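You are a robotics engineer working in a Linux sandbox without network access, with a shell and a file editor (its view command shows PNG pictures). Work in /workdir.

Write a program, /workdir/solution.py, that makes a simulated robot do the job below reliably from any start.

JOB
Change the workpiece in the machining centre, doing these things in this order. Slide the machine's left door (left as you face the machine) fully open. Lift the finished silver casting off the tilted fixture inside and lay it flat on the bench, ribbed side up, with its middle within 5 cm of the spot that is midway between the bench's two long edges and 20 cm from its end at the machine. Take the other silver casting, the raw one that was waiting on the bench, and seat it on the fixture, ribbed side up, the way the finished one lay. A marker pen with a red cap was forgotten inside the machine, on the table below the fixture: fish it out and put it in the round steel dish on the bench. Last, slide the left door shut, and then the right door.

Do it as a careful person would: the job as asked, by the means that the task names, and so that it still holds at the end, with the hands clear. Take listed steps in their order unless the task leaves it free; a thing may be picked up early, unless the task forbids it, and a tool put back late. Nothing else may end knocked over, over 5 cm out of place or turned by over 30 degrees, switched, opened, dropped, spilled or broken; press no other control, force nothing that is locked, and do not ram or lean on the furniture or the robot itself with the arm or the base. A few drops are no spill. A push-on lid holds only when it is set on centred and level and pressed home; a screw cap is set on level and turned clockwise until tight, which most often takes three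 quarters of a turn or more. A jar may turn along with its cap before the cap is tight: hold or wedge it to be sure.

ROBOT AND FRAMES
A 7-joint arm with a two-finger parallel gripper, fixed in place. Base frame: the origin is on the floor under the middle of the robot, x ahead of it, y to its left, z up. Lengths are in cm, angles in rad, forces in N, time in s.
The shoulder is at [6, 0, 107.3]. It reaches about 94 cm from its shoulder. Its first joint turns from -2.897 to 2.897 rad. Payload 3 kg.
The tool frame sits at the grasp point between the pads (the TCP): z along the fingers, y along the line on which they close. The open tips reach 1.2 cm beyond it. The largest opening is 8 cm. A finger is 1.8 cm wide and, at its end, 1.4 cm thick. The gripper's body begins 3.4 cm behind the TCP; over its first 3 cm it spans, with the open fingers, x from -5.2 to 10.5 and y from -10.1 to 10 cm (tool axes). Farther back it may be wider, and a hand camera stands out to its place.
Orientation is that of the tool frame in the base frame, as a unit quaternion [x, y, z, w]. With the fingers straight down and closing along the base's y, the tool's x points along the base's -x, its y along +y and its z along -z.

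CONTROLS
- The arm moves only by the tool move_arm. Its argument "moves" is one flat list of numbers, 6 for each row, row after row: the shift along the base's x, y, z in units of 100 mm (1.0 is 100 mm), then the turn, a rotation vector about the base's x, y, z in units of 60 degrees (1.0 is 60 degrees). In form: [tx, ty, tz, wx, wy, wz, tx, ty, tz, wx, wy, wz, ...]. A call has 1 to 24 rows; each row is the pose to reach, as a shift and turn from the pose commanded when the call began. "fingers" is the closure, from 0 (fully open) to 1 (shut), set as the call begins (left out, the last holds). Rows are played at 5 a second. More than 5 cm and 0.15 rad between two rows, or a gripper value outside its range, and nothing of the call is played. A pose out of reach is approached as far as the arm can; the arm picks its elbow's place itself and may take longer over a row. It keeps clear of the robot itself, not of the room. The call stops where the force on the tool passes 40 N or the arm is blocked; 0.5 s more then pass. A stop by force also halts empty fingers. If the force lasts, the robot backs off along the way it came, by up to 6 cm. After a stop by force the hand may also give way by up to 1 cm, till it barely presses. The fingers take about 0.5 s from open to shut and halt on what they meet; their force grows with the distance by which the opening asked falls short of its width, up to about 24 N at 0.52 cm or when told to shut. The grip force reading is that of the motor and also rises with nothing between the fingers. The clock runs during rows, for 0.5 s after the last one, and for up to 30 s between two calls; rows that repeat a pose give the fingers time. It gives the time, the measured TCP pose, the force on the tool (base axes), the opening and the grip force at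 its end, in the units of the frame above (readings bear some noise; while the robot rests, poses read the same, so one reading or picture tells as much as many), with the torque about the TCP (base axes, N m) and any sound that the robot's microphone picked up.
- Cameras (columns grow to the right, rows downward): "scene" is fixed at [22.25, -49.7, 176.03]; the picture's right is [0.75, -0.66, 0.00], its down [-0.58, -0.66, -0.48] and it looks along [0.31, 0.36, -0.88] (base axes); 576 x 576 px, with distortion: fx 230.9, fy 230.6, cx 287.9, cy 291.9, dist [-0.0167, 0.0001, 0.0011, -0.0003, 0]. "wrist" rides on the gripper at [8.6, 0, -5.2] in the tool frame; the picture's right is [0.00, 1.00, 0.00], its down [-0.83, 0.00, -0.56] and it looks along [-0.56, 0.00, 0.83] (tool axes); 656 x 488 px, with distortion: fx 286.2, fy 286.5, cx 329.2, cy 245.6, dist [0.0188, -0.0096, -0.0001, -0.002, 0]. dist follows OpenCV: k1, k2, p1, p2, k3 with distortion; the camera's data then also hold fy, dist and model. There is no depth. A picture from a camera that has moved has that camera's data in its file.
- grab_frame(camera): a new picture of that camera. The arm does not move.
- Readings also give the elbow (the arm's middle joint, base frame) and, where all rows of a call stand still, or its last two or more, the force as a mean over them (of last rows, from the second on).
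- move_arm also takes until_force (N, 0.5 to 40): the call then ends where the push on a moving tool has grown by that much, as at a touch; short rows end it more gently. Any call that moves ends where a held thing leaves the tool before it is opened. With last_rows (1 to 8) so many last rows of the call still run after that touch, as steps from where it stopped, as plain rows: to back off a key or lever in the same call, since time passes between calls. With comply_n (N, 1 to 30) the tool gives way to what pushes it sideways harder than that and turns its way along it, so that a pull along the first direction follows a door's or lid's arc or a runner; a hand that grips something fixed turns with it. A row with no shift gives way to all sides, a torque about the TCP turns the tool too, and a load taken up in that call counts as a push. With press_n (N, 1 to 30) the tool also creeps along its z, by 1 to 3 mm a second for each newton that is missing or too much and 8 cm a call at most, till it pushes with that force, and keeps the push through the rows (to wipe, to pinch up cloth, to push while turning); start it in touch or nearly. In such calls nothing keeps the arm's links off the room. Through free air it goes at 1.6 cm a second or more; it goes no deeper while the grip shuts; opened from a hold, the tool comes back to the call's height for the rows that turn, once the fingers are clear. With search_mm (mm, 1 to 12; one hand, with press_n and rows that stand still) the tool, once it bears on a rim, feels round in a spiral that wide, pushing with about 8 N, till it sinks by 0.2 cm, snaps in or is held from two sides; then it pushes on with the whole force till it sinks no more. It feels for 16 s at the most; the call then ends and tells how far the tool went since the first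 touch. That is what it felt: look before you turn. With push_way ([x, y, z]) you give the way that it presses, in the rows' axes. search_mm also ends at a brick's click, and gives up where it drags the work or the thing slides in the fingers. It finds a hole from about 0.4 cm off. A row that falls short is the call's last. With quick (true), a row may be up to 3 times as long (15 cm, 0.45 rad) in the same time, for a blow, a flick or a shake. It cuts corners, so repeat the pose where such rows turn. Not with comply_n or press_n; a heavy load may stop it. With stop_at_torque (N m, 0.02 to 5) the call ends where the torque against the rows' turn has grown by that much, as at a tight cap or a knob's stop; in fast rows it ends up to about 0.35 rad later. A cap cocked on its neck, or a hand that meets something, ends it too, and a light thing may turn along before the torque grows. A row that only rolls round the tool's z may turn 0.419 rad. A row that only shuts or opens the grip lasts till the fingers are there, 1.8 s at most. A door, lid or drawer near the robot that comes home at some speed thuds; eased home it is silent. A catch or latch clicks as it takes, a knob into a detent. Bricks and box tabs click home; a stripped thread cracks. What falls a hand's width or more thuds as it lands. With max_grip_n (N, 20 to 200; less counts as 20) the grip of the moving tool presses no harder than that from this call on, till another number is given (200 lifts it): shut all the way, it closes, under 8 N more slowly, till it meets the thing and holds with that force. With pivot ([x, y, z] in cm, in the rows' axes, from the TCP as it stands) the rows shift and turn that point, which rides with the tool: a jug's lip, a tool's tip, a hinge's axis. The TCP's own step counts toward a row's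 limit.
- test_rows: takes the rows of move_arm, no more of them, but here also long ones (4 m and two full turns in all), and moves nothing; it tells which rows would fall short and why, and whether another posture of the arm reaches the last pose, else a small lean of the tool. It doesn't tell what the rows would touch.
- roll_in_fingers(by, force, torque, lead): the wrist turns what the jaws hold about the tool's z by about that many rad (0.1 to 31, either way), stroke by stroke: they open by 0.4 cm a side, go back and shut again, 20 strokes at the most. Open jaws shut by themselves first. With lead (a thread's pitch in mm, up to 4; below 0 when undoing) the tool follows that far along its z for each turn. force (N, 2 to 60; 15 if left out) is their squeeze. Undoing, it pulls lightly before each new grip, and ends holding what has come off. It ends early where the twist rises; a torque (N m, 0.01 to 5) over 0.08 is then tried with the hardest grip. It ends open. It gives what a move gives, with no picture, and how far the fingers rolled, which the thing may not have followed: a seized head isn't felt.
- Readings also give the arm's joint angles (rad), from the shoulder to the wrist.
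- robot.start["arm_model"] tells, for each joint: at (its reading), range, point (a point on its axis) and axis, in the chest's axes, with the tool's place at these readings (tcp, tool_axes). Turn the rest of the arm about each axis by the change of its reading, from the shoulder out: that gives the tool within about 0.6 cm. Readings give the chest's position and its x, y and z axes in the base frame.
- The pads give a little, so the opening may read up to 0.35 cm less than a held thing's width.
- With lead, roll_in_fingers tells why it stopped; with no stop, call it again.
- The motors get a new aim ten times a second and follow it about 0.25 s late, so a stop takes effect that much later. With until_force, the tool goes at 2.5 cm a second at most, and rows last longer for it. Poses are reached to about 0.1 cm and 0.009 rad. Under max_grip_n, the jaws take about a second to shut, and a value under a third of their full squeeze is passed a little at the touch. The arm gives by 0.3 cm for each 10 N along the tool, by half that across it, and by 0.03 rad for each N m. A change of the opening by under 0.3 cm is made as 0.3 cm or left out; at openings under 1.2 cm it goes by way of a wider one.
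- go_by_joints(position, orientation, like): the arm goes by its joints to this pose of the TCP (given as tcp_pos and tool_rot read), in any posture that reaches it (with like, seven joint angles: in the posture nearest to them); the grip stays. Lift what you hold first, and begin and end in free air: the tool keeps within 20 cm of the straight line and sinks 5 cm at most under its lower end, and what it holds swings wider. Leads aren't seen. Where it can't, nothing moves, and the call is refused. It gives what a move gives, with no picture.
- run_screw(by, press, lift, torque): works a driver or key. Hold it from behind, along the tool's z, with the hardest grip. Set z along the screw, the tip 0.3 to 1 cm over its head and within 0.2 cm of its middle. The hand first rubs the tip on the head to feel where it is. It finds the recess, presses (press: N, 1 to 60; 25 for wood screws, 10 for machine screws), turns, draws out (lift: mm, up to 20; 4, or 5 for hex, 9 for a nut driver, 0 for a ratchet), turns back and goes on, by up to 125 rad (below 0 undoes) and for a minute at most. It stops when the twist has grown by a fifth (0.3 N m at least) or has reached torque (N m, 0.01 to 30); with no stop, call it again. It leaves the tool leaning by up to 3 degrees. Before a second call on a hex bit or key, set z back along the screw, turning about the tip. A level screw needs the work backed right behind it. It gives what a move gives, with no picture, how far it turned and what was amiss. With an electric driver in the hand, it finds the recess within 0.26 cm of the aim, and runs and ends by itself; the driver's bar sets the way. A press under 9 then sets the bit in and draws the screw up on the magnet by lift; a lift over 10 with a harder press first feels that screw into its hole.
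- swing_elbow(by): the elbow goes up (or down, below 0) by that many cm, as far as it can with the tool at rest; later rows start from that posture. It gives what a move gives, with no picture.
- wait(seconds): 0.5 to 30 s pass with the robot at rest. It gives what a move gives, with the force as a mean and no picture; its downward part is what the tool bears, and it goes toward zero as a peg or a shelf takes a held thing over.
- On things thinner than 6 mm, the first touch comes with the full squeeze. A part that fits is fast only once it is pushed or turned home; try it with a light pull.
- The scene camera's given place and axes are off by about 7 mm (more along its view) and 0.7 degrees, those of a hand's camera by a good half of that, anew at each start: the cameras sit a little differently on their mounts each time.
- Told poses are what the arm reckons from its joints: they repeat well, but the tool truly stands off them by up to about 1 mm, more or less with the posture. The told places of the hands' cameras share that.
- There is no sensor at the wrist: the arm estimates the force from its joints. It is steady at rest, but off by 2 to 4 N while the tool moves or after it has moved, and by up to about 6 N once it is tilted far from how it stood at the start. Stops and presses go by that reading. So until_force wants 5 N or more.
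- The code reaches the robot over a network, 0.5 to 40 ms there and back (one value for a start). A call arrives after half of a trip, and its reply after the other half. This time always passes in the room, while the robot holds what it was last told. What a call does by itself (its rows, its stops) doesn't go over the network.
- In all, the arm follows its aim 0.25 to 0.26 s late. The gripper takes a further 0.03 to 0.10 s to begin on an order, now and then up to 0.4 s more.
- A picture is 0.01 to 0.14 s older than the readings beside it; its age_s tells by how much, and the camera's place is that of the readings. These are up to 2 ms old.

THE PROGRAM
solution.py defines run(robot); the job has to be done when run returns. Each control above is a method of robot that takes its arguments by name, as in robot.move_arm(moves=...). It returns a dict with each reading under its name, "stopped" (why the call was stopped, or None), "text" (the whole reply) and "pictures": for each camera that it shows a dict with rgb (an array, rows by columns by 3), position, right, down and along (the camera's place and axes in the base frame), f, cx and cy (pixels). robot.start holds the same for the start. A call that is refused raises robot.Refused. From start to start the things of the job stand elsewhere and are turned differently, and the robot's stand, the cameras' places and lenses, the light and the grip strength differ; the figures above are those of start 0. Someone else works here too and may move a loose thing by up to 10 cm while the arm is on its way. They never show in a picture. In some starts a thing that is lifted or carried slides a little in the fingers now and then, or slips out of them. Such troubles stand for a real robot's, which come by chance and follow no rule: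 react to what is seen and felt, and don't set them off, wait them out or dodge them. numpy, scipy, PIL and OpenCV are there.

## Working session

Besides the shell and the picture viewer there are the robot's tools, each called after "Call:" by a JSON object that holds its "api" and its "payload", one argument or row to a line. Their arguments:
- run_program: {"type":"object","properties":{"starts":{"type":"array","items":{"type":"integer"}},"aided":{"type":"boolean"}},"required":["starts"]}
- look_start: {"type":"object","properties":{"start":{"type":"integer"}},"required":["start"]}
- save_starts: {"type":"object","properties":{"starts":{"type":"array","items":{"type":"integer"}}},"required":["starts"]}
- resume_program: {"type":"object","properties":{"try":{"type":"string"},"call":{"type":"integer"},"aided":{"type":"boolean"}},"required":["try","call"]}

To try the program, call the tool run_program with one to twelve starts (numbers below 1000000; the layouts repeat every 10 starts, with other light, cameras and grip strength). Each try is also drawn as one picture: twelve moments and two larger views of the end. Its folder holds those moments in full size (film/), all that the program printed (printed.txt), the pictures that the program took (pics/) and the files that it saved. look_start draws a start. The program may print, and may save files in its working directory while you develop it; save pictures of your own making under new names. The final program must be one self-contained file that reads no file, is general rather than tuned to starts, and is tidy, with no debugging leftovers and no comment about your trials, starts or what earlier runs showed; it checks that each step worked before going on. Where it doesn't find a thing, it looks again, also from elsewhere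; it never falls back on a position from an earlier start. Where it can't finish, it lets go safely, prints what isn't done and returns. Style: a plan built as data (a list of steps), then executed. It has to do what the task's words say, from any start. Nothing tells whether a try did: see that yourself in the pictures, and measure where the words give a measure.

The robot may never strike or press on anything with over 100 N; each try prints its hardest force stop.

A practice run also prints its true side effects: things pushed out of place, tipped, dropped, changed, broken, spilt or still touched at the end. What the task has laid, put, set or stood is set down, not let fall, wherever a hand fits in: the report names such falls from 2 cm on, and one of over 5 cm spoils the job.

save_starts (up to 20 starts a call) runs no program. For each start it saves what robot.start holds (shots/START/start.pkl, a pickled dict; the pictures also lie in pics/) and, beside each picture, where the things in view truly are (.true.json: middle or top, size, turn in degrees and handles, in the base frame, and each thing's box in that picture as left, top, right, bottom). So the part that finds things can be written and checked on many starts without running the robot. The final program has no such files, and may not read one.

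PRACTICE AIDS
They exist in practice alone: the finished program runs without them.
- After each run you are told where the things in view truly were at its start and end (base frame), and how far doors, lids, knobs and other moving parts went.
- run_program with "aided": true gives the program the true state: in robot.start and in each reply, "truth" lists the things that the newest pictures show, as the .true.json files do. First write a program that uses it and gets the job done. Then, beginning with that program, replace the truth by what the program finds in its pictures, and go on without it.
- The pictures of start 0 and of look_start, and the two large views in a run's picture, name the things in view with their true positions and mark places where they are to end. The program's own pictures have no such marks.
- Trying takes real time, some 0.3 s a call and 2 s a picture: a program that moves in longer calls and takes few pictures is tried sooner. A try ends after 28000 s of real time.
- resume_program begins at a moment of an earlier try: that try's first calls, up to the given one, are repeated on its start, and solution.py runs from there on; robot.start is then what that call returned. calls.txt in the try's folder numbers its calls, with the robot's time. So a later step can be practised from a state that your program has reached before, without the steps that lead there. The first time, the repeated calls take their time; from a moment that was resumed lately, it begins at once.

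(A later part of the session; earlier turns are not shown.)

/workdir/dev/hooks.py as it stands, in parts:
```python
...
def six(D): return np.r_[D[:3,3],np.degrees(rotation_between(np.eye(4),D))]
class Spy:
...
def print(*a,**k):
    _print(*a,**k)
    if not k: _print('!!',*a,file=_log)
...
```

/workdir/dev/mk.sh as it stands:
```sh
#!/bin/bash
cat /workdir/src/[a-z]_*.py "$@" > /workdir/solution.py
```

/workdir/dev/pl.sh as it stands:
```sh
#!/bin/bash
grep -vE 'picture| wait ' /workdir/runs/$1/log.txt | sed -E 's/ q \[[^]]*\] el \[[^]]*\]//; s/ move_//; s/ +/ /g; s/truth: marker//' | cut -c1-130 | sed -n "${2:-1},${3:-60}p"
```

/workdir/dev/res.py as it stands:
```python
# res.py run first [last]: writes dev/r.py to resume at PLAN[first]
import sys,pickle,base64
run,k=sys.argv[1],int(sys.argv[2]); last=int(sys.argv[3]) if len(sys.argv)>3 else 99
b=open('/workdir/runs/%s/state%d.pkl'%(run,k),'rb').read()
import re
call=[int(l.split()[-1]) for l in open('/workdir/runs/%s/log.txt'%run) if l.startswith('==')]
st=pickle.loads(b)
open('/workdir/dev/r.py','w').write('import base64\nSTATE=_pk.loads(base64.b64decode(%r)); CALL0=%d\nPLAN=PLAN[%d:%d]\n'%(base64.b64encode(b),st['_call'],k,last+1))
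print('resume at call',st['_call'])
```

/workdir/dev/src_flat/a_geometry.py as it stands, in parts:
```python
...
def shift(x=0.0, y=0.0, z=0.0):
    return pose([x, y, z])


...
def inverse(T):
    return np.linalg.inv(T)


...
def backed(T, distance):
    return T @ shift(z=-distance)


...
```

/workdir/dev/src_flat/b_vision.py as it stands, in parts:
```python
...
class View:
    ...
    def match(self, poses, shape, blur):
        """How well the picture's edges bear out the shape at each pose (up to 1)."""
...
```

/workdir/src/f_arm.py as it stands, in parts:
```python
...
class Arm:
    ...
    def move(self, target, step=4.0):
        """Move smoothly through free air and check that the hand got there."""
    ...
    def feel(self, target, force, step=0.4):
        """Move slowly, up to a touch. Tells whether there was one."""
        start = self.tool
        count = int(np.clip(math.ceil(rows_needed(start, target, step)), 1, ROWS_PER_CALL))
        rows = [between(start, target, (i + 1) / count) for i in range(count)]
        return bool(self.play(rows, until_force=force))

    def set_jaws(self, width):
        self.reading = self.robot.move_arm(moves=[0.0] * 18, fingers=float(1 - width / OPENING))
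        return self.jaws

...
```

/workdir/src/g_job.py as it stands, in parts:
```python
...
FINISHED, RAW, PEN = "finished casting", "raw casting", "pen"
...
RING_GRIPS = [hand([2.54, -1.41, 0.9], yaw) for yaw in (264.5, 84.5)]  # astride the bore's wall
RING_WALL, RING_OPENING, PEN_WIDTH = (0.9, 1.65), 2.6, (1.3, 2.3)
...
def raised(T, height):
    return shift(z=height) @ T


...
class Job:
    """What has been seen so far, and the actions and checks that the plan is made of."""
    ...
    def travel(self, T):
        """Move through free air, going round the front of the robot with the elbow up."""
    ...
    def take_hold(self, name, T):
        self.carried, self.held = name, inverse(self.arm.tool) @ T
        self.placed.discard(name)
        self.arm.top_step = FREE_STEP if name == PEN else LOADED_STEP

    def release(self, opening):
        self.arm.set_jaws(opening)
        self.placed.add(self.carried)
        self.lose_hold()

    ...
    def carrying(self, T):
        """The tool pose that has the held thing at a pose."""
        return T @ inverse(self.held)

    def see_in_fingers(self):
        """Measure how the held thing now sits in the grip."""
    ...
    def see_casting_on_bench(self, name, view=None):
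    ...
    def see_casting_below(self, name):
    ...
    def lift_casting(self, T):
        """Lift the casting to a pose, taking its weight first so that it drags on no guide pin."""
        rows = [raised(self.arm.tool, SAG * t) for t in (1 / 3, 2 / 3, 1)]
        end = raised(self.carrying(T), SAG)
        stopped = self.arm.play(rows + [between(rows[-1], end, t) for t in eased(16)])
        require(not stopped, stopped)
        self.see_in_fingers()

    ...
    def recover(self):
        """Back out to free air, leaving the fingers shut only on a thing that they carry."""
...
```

```bash
cd /workdir/dev; ./pl.sh 056_start100 1 130
```

```text
== lay the finished casting on the bench | call 64
!! Trouble with 'lay the finished casting on the bench': slipped
 #2 t=143.9 [57.97, 59.43, 90.27] F [1.0, 2.4, -11.6] w 1.08 29.9 
 #3 t=148.0 [57.97, 59.46, 96.18] F [2.6, 3.7, -10.9] w 1.08 29.8 
 #4 t=152.2 [57.9, 59.47, 101.91] F [1.3, 3.2, -12.4] w 1.08 29.6 
 > landing T[60.42 60.77 73.5 ] yaw -111.8 tilt 0.0
 #5 t=154.6 [58.16, 58.93, 102.09] F [3.0, 5.0, -9.7] w 1.08 30.1 
 #6 t=158.8 [58.14, 58.89, 93.47] F [1.6, 4.5, 0.6] w 0.0 21.2 row 17: the held thing left the tool; t 
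!! Trouble with 'lay the finished casting on the bench': stopped in row 17: the held thing left the tool; the commanded pose is no
 #8 t=163.8 [58.18, 58.91, 97.67] F [1.5, 2.8, 0.2] w 0.0 21.1 
 #9 t=167.1 [58.14, 58.94, 102.09] F [0.8, 3.6, 0.8] w 0.0 20.6 
 #10 t=171.7 [54.62, 55.32, 103.59] F [0.9, 2.0, -1.4] w 0.0 20.7 
 #11 t=176.2 [50.83, 51.77, 105.12] F [0.5, 1.3, 0.3] w 0.0 21.6 
 > search_casting T[62.6 57.84 73.5 ] yaw -65.0 tilt 0.0 | 0.58
 > casting_near T[62.66 57.74 73.32] yaw -65.4 tilt 0.2 | 0.77
 #14 t=179.9 [50.83, 51.78, 105.12] F [0.6, 1.4, 0.3] w 2.6 0.2 
 #15 t=183.5 [56.66, 53.28, 94.14] F [0.1, 1.4, 0.2] w 2.6 0.1 
 #16 t=187.0 [62.43, 54.85, 83.18] F [-0.4, 0.0, 0.5] w 2.6 0.0 
 > casting_near T[62.43 57.67 73.32] yaw -65.2 tilt 0.2 | 0.68
 #19 t=191.5 [62.15, 54.84, 76.99] F [-0.6, 1.0, 0.6] w 2.6 0.1 
 > casting_near T[62.41 57.66 73.33] yaw -65.3 tilt 0.1 | 0.73
 #22 t=195.3 [62.23, 54.81, 76.69] F [0.1, 1.5, 2.1] w 2.6 0.1 
 #23 t=200.0 [62.25, 54.71, 74.45] F [0.0, -0.1, 0.6] w 2.6 0.2 row 21: the force on the tool changed b 
 #24 t=200.7 [62.25, 54.67, 74.48] F [-0.2, 1.2, 1.6] w 1.3 29.7 row 1: the force on the tool passed its 
 #25 t=205.0 [62.24, 54.68, 78.31] F [-0.4, -0.4, -0.5] w 1.47 0.0 
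!! Trouble with 'lay the finished casting on the bench': the finished casting is no longer in the fingers
 #29 t=209.1 [62.41, 54.82, 83.27] F [0.7, 0.2, -0.3] w 1.47 0.0 
 #30 t=212.6 [57.95, 51.75, 94.13] F [0.6, 1.6, 0.7] w 1.47 0.1 
 #31 t=216.1 [53.45, 48.56, 105.05] F [1.1, 1.3, -0.6] w 1.47 0.1 
 > search_casting T[62.37 57.63 73.5 ] yaw -64.0 tilt 0.0 | 0.59
 > casting_near T[62.59 57.71 73.29] yaw -64.6 tilt 0.2 | 0.78
 #34 t=219.8 [53.45, 48.54, 105.07] F [0.1, 1.7, -1.8] w 2.57 0.0 
 #35 t=223.2 [57.92, 51.68, 94.17] F [2.2, 0.2, 1.5] w 2.57 0.1 
 #36 t=226.8 [62.39, 54.8, 83.14] F [2.6, 0.5, 2.8] w 2.57 0.0 
 > casting_near T[62.35 57.61 73.31] yaw -64.4 tilt 0.2 | 0.68
 #39 t=231.3 [62.14, 54.69, 77.04] F [-1.5, 2.3, 0.3] w 2.57 0.0 
 > casting_near T[62.34 57.6 73.31] yaw -64.5 tilt 0.1 | 0.73
 #42 t=235.0 [62.24, 54.76, 76.62] F [-0.2, 1.3, 1.1] w 2.57 0.2 
 #43 t=239.4 [62.15, 54.74, 74.43] F [-0.8, 2.1, 1.6] w 2.57 0.1 row 19: the force on the tool changed b 
 #44 t=240.7 [62.13, 54.75, 74.43] F [1.3, 0.6, 1.6] w 1.28 29.8 
 #45 t=245.0 [62.11, 54.73, 78.34] F [1.5, 1.8, -13.9] w 1.28 29.9 
 > casting_in_fingers T[62.12 57.66 77.21] yaw -62.5 tilt 0.2 | 0.73
 held: tcp in casting [ 2.6 -1.38 1.11] [-0.17 0.25 -2.03]
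 #48 t=249.1 [62.1, 54.69, 85.22] F [1.1, -0.1, -11.8] w 1.28 30.0 
 #49 t=252.4 [62.11, 54.78, 93.61] F [1.2, 3.1, -12.0] w 1.28 29.8 
 #50 t=254.8 [62.15, 54.73, 99.83] F [0.4, 4.1, 1.4] w 0.0 23.4 row 10: the held thing left the tool; t 
!! Trouble with 'lay the finished casting on the bench': stopped in row 10: the held thing left the tool; the commanded pose is no
 #52 t=258.1 [62.13, 54.74, 102.0] F [1.1, 3.0, 3.4] w 0.0 23.9 
 #53 t=262.7 [58.18, 50.73, 103.5] F [1.0, 2.5, 0.6] w 0.0 23.2 
 #54 t=267.2 [54.3, 46.58, 105.11] F [0.1, 2.4, 1.0] w 0.0 23.2 
 > search_casting T[74.45 54.96 73.5 ] yaw -34.0 tilt 0.0 | 0.57
 > casting_near T[74.59 55.01 73.24] yaw -33.9 tilt 0.1 | 0.73
 #57 t=270.4 [54.3, 46.59, 105.11] F [0.2, 2.5, 1.1] w 0.0 23.9 
 #58 t=274.3 [62.68, 50.4, 93.92] F [1.1, 1.9, 1.9] w 0.0 23.5 
 #59 t=278.2 [71.08, 54.04, 82.59] F [0.6, 1.5, 1.2] w 0.0 23.0 
 > casting_near T[74.4 54.88 73.29] yaw -33.9 tilt 0.4 | 0.75
 #62 t=285.2 [71.06, 54.11, 74.58] F [0.5, 0.5, 1.6] w 0.0 23.2 
 #63 t=289.8 [62.13, 46.62, 75.66] F [7.2, 4.9, 13.4] w 0.0 23.4 
 #64 t=291.4 [62.57, 47.0, 74.66] F [0.4, 1.0, 2.3] w 0.0 23.2 
 #65 t=293.6 [62.52, 47.04, 84.66] F [0.0, 2.6, 0.1] w 0.0 23.8 
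 #66 t=297.5 [62.2, 45.88, 95.12] F [1.2, 1.7, 0.8] w 0.0 22.9 
 #67 t=301.4 [61.81, 44.74, 105.87] F [-1.1, 1.9, 0.3] w 0.0 23.6 
 > search_casting T[66.37 49.11 73.5 ] yaw -23.0 tilt 0.0 | 0.57
 > casting_near T[66.51 49.05 73.26] yaw -23.4 tilt 0.2 | 0.74
 #70 t=305.1 [61.79, 44.78, 105.83] F [-1.7, 2.4, 0.7] w 2.6 0.0 
 #71 t=307.6 [68.25, 46.73, 83.15] F [0.4, 2.8, 0.5] w 2.6 0.2 
 > casting_near T[66.36 49.02 73.33] yaw -23.4 tilt 0.1 | 0.75
 #74 t=312.1 [68.15, 46.72, 76.98] F [-0.7, 2.6, 0.7] w 2.6 0.0 
 > casting_near T[66.37 48.99 73.37] yaw -23.5 tilt 0.2 | 0.65
 #77 t=315.8 [68.07, 46.7, 76.7] F [1.1, 0.3, 1.0] w 2.6 0.1 
 #78 t=320.4 [68.2, 46.64, 74.43] F [0.8, 0.5, 1.6] w 2.6 0.0 row 20: the force on the tool changed b 
 #79 t=321.7 [68.16, 46.65, 74.44] F [-0.1, 0.1, 1.1] w 1.32 30.2 
 #80 t=326.1 [68.17, 46.63, 78.23] F [1.5, 1.1, -12.1] w 1.3 30.3 
 > casting_in_fingers T[66.44 48.95 77.07] yaw -23.3 tilt 0.6 | 0.69
 held: tcp in casting [ 2.5 -1.45 1.11] [ 0.18 -0.04 -0.32]
 #83 t=330.1 [68.16, 46.69, 85.3] F [0.2, 0.0, -10.9] w 1.3 30.3 
 #84 t=335.7 [68.1, 46.59, 102.05] F [2.4, 4.7, -11.6] w 1.3 29.5 
 > landing T[60.42 60.77 73.5 ] yaw -111.8 tilt 0.0
 #85 t=338.6 [58.22, 59.0, 101.98] F [3.2, 4.0, -11.2] w 1.25 29.8 
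 #86 t=342.5 [58.09, 58.99, 93.26] F [-0.8, 2.6, -12.2] w 1.25 29.7 
 #87 t=346.4 [58.14, 58.99, 84.65] F [-1.1, 1.1, -10.1] w 1.25 29.8 
 > casting_in_fingers T[60.5 60.78 83.6 ] yaw -108.9 tilt 0.8 | 0.73
 held: tcp in casting [ 2.48 -1.62 1.11] [ 0.06 -0.97 -3.52]
 > landing T[60.42 60.77 73.5 ] yaw -111.8 tilt 0.0
 #90 t=351.0 [58.04, 59.09, 84.49] F [0.2, 2.6, -10.7] w 1.25 30.3 
 #91 t=353.1 [57.97, 59.07, 77.19] F [0.9, -0.2, -10.7] w 1.25 30.2 
 #92 t=356.8 [58.02, 59.11, 74.46] F [0.5, 3.1, 0.9] w 1.25 30.8 
 #93 t=358.8 [57.93, 59.01, 74.5] F [0.7, -0.8, 0.6] w 2.64 0.2 
 #94 t=360.7 [58.04, 59.16, 77.06] F [-0.5, 0.0, 0.9] w 2.64 0.1 
 #95 t=362.8 [57.94, 59.07, 88.53] F [-0.2, 0.3, 0.7] w 2.64 0.1 
 #96 t=366.5 [51.91, 51.26, 105.13] F [0.5, 2.0, 0.4] w 2.64 0.0 
 > search_casting T[60.26 60.65 73.5 ] yaw -112.0 tilt 0.0 | 0.58
 > casting_near T[60.4 60.81 73.29] yaw -111.8 tilt 0.2 | 0.79
!! The job is done.
```

```bash
cd /workdir; for r in 033 034 035 036 037; do for d in runs/${r}_*; do echo "=== $d $(wc -l < $d/calls.txt) calls, $(tail -1 $d/calls.txt)"; awk '/^PLAN=PLAN/{f=1} f' $d/solution.py | head -50 | cut -c1-170; cat $d/printed.txt | cut -c1-150 | head -12; done; done 2>/dev/null | head -190
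```

```text
=== runs/033_start15 207 calls, 207 409.1 s grab_frame
PLAN=PLAN[5:6]
The job is done.
=== runs/034_start19 1068 calls, 1068 2511.3 s grab_frame
PLAN=PLAN[5:100]
def back(job):
    job.take_casting(RAW); job.lay_on_bench(np.array([19.,68.,73.5]))
def isback(job): return not job.carried and job.is_over_bench(job.things[RAW])
PLAN=[Step('back',back,isback),ALL[4]]*12
ALL.append(PLAN[0])
Trouble with 'seat the raw casting on the fixture': stopped in row 7: the held thing left the tool; the commanded pose is now the measured one
Trouble with 'back': stopped in row 11: the held thing left the tool; the commanded pose is now the measured one
The job is done.
=== runs/035_start19 239 calls, 239 539.0 s wait
PLAN=PLAN[5:100]
DROPS=[(2,None),(4,None),(6,None),(6,0.0),(6,0.2),(6,0.4)]
def dropper(h,t):
    done=[]
    def act(job):
        if done: return job.load()
        done.append(1); arm=job.arm; grip=RING_GRIPS[0]
        casting=job.see_casting_on_fixture(RAW); arm.set_jaws(RING_OPENING)
        porch,*way=job.way_to_fixture(casting@grip); job.travel(porch); arm.raise_elbow(); job.go_in(*way)
        job.grip_casting(RAW,grip); job.lift_casting(h)
        job.trail=job.way_to_fixture(job.carrying(job.seat))
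        if t is not None:
            job.go_out(keep=2); arm.move(between(arm.tool,job.trail[-1],t))
        arm.set_jaws(2.4); arm.rest(); arm.rest(); arm.set_jaws(0)
        raise StepFailed('dropped at %s %s'%(h,t))
    s=Step('drop',act,Job.raw_is_seated); ALL.append(s); return s
PLAN=[dropper(*a) for a in DROPS]
Trouble with 'drop': dropped at 2 None
Trouble with 'drop': dropped at 4 None
Trouble with 'drop': stopped in row 1: the held thing left the tool; the commanded pose is now the measured one
Trouble with 'drop': the raw casting was not found on the fixture
Trouble with 'drop': the raw casting was not found on the fixture
Trouble with 'drop': the raw casting was not found on the fixture
Not done: drop; drop; drop; drop; drop.
=== runs/036_start19 231 calls, 231 500.4 s move_arm
PLAN=PLAN[5:100]
def run(robot):
    job=Job(Spy(robot)); arm=job.arm
    job.take_pen_off_table(); last=None
    try:
        for i in range(30):
            job.travel(viewpoint(job.at(BENCH_VIEWS[0][0]),job.at(BENCH_VIEWS[0][1])) if i%2==0 else job.station((-5,0,125)))
            t=TRUTH['marker pen']; s=np.round(apply(inverse(arm.tool),t['centre']),1)
            if last is None or np.abs(s-last).max()>0.15: print(i,arm.jaws,s,end='; '); last=s
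    except StepFailed as e: print(i,e)
0 1.61 [-0.5 -0.   1.5]; 10 1.61 [-0.4 -0.1  1.7]; 15 1.61 [-0.4 -0.   1.9]; 16 1.61 [-0.3 -0.   2.2]; 17 1.55 [-0.2 -0.   2.6]; 20 1.55 [-0.  -0.1  3
=== runs/037_start13 163 calls, 163 384.1 s wait
PLAN=PLAN[4:5]
def shove(dist,side):
    def act(job):
        arm=job.arm; T=job.see_casting_on_bench(RAW)
        out=toward(bearing(T[:3,3])+side); rim=apply(T,RIM); lat=np.abs((rim-T[:3,3])@np.cross([0,0,1],out))
        near=rim[lat<1.5][np.argmin(rim[lat<1.5]@out)]
        a=hand([*(near-4*out)[:2],73.9],bearing(near)+180); arm.set_jaws(0)
        job.travel(raised(a,10)); arm.move(a,step=1); arm.move(leaned_into_reach(pose((dist+3)*out)@a),step=0.6); arm.move(pose(-2*out)@arm.tool); arm.move(raised(pose(-2
        T=job.see_casting_on_bench(RAW); print('r_bore',radius(apply(T,[*BORE,0])),heading(T[:3,0]))
        job.take_off_bench(RAW); print('taken at',job.vacated[:3,3]); job.lay_on_bench(np.array([19.,78.,73.5]))
    s=Step('shove',act,lambda j:True); ALL.append(s); return s
PLAN=[shove(7,0),shove(12,10),shove(14,-10),shove(15,0)]
TRIES=2
r_bore 85.8043748443109 39.104746873087116
taken at [20.19 74.47 73.52]
Trouble with 'shove': stopped in row 5: the force on the tool passed its limit at 40 N (the readings are from after the stop); the commanded pose is n
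Trouble with 'shove': stopped in row 14: the force on the tool passed its limit at 40 N (the readings are from after the stop); the commanded pose is 
Trouble with 'shove': stopped in row 7: the force on the tool passed its limit at 40 N (the readings are from after the stop); the commanded pose is n
The job is done.
```

```bash
cd /workdir; cat > dev/t43.py <<'E'
import re,glob,sys
for f in sorted(glob.glob('/workdir/runs/0[2-5]*/log.txt')):
    ev=[];last=None;t0=None;tot=0;n=0;lastt=0
    for l in open(f):
        m=re.match(r'\s+#(\d+) (\w+) +t=(\S+) \[(.*?)\] F \[(.*?)\] w (\S+) (\S+)',l)
        if not m: continue
        t,w,g=float(m[3]),float(m[6]),float(m[7]); z=float(m[4].split(',')[2])
        hold=0.9<w<1.4 and g>8
        if hold and t0 is None: t0=t; n+=1; last=w
        if t0 is not None:
            if 'eld thing' in l: ev.append('OUT(n%d +%.0fs z%.0f)'%(n,t-t0,z))
            elif hold and last-w>0.09: ev.append('w%.2f(n%d +%.0fs z%.0f)'%(w,n,t-t0,z))
            if hold: last=w
            else: tot+=t-t0; t0=None
    if n: print(f.split('/')[-2],'carries',n,'%.0fs'%tot,' '.join(ev))
E
python3 dev/t43.py | tail -60
```

```text
020_start10 carries 2 84s 
020_start12 carries 2 85s 
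020_start13 carries 3 70s OUT(n1 +21s z112) OUT(n3 +24s z135)
020_start15 carries 3 108s 
020_start6 carries 2 85s 
020_start8 carries 2 87s 
029_start0 carries 2 85s 
029_start15 carries 2 83s 
029_start16 carries 2 84s 
029_start17 carries 2 86s 
029_start19 carries 2 55s OUT(n2 +17s z132)
029_start8 carries 2 87s w1.18(n2 +20s z135)
030_start13 carries 2 102s 
030_start19 carries 2 105s w1.21(n2 +22s z119)
034_start19 carries 25 1181s w1.21(n1 +14s z144) w1.08(n1 +35s z85) w1.15(n2 +31s z144) w1.21(n3 +22s z119) w1.21(n4 +36s z133) w1.24(n5 +18s z135) w1.21(n6 +31s z144) w1.15(n10 +31s z144) w1.15(n11 +19s z135) w1.12(n12 +20s z119) OUT(n14 +8s z85) w1.12(n16 +23s z119) OUT(n18 +33s z88) w1.08(n19 +8s z85) w1.08(n20 +17s z135) w1.18(n21 +20s z118) w1.21(n22 +22s z118) w1.15(n23 +24s z135) w1.24(n24 +22s z118) w1.08(n24 +26s z102) w1.12(n25 +20s z118)
035_start19 carries 3 24s 
037_start13 carries 1 36s 
038_start13 carries 1 38s 
039_start20 carries 2 104s w1.21(n1 +13s z144) w1.10(n1 +18s z135)
039_start21 carries 2 103s 
039_start22 carries 2 96s 
039_start23 carries 2 101s 
039_start24 carries 2 104s 
039_start25 carries 2 105s 
039_start26 carries 2 97s 
039_start27 carries 2 106s 
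039_start28 carries 2 106s 
039_start29 carries 2 103s 
055_start100 carries 2 104s 
055_start101 carries 2 101s w1.18(n1 +38s z84) w1.10(n2 +37s z133)
055_start107 carries 4 112s OUT(n2 +3s z77) OUT(n3 +4s z78) w1.09(n4 +18s z102)
055_start109 carries 2 102s w1.10(n2 +50s z126)
056_start100 carries 4 75s w1.08(n1 +4s z90) OUT(n1 +19s z93) OUT(n3 +14s z100)
```

```bash
cd /workdir/dev; sed -n 1,60p ../src/c_casting.py | cut -c1-120; python3 res.py 039_start21 4 4; cat > e22.py <<'E'

def run(robot):
    job=Job(Spy(robot)); arm=job.arm; job.placed=set()
    base=[G.copy() for G in RING_GRIPS]
    for dz in (0.5,0.8,1.1):
        try:
            casting=job.see_casting_on_bench(RAW)
            arm.set_jaws(RING_OPENING); G=shift(z=dz)@RING_GRIPS[0]
            job.travel(backed(casting@G,9)); arm.move(backed(job.see_casting_below(RAW)@G,2.8),step=2)
            casting=job.see_casting_below(RAW); arm.move(casting@G,step=0.5); arm.set_jaws(0); job.take_hold(RAW,casting)
            job.lift_casting(raised(casting,2))
            def st(n): print(dz,n,arm.jaws,arm.reading['grasp_force'],inverse(job.held)[:3,3],six(job.held@RING_GRIPS[0])[3:])
            st('lifted')
            for i in range(2):
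                arm.move(raised(arm.tool,2.5)); arm.move(raised(arm.tool,-2.5))
            job.see_in_fingers(); st('shaken')
            arm.feel(job.carrying(raised(casting,-0.6)),17,step=0.2); job.release(RING_OPENING); arm.move(raised(arm.tool,8))
        except StepFailed as e:
            print(dz,e); job.trail=[raised(arm.tool,8)]; job.recover()
E
./mk.sh hooks.py r.py e22.py
```

```text
# --------------------------------------------------------------- the casting
# Its frame lies at the middle of its bounding box, with z out of the ribbed side.

HALF_THICKNESS = 1.5
BORE = (-1.91, -0.98)
OUTLINE = np.array([
    (-2.36, 16.16), (-0.34, 16.16), (0.66, 12.03), (8.39, 6.01), (13.44, 4.88), (17.89, -2.76),
    (17.87, -6.44), (14.95, -8.42), (8.07, -9.96), (8.07, -13.93), (3.6, -16.25), (-0.86, -16.25),
    (-2.65, -12.58), (-8.69, -7.59), (-13.75, -4.96), (-17.86, -4.55)])
BOLT_HOLES = [
    (-1.23, 14.82), (-0.02, 10.83), (4.09, 7.83), (7.9, 4.75), (12.59, 3.73), (16.6, -4.35),
    (14.9, -7.04), (7.0, -9.27), (6.7, -13.17), (3.11, -10.79), (-1.52, -11.81), (-7.74, -6.71),
    (-15.87, -3.61), (-11.36, 2.0), (-6.43, 8.81), (8.91, -3.96)]
BORE_RINGS = [(3.9, 1.45), (5.01, 1.48), (7.89, 1.08), (8.41, 0.88)]  # radius, z
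CUPS = [  # x, y, z, radii
    (12.31, -0.96, 1.26, (2.78, 3.3)), (1.08, -14.02, 1.31, (1.02, 1.64)),
    (-0.71, -10.48, 0.65, (0.53, 1.02))]
SPOKES = 17.25 + 45 * np.arange(8)
RIBS = [  # from, to, z, half width
    ((6.0, -5.16), (15.5, -4.97), 1.03, 0.27), ((6.0, -7.02), (13.5, -7.31), 0.42, 0.15),
    ((4.15, -8.31), (5.03, -14.31), 0.84, 0.15),
    *[(BORE + 5.3 * toward(a)[:2], BORE + 7.2 * toward(a)[:2], 0.62, 0.15)
      for a in SPOKES]]
POCKETS = [(*(BORE + 6.45 * toward(a)[:2]), 1.55) for a in SPOKES + 22.5]  # between the spokes


def wall_edges(a, b, z, offsets, spacing):
    a, b = np.append(a, z), np.append(b, z)
    normal = np.cross([0, 0, 1.0], unit(b - a))
    return [line(a + d * normal, b + d * normal, spacing) for d in offsets]


def casting_shape(spacing):
    parts = [circle(*BORE, z, r, spacing) for r, z in BORE_RINGS]
    parts += [circle(x, y, 1.24, r, spacing * 0.6) for x, y in BOLT_HOLES for r in (0.34, 0.91)]
    parts += [circle(x, y, z, r, spacing) for x, y, z, radii in CUPS for r in radii]
    for a, b in zip(OUTLINE, np.roll(OUTLINE, -1, axis=0)):
        parts += wall_edges(a, b, 1.21, (0, -0.65), spacing)
    for a, b, z, half in RIBS:
        parts += wall_edges(a, b, z, (-half, half), spacing)
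    return np.vstack(parts)


CASTING = casting_shape(0.45)
CASTING_SPARSE = CASTING[::4]
BORE_ONLY = np.vstack([circle(0, 0, z, r, 1.5) for r, z in BORE_RINGS])
FROM_BORE = shift(-BORE[0], -BORE[1])
RIM = np.vstack([line((*a, 0), (*b, 0), 1.0)[:, :3]
                 for a, b in zip(OUTLINE, np.roll(OUTLINE, -1, axis=0))])


def settle_casting(view, T):
    """Fit the casting from a pose that is within a few millimetres."""
    pixels = view.scale(T[:3, 3])
    return fit_pose(view, CASTING, T, [max(2.0, k * pixels) for k in (0.35, 0.25, 0.15, 0.12)])


def best_casting(view, poses, expected, blur):
    """Climb from the poses that the picture bears out best, and fit the casting from the top."""
resume at call 75
```

```bash
cd /workdir; ls; ls dev | head -100; wc -l src/*; ls runs | tail -20
```

```text
dev
pics
runs
shots
solution.py
src
start0
v
base.py
cal.pkl
cal0.pkl
e1.py
e10.py
e11.py
e12.py
e13.py
e14.py
e15.py
e15a.py
e16.py
e17.py
e18.py
e19.py
e2.py
e20.py
e21.py
e22.py
e3.py
e4.py
e5.py
e6.py
e7.py
e8.py
e9.py
final_047.py
g_job_before_catch.txt
hooks.py
inhand.pkl
kin.py
lg.sh
lib.py
mc.npy
mk.sh
penpics.pkl
pl.sh
r.py
res.py
sheet.py
src_flat
sum.sh
t1.py
t10.py
t11.py
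t12.py
t13.py
t14.py
t15.py
t16.py
t17.py
t18.py
t19.py
t2.py
t20.py
t21.py
t22.py
t23.py
t24.py
t25.py
t26.py
t27.py
t28.py
t29.py
t3.py
t30.py
t31.py
t32.py
t33.py
t34.py
t35.py
t36.py
t37.py
t38.py
t39.py
t4.py
t40.py
t41.py
t42.py
t43.py
t5.py
t6.py
t7.py
t8.py
t9.py
  111 src/a_geometry.py
  160 src/b_vision.py
  104 src/c_casting.py
   75 src/d_machine.py
  117 src/e_bench.py
  158 src/f_arm.py
  701 src/g_job.py
 1426 total
047_start101
047_start102
047_start103
047_start104
047_start105
047_start106
047_start107
047_start108
047_start109
049_start107
050_start101
051_start101
052_start100
053_start100
054_start100
055_start100
055_start101
055_start107
055_start109
056_start100
```

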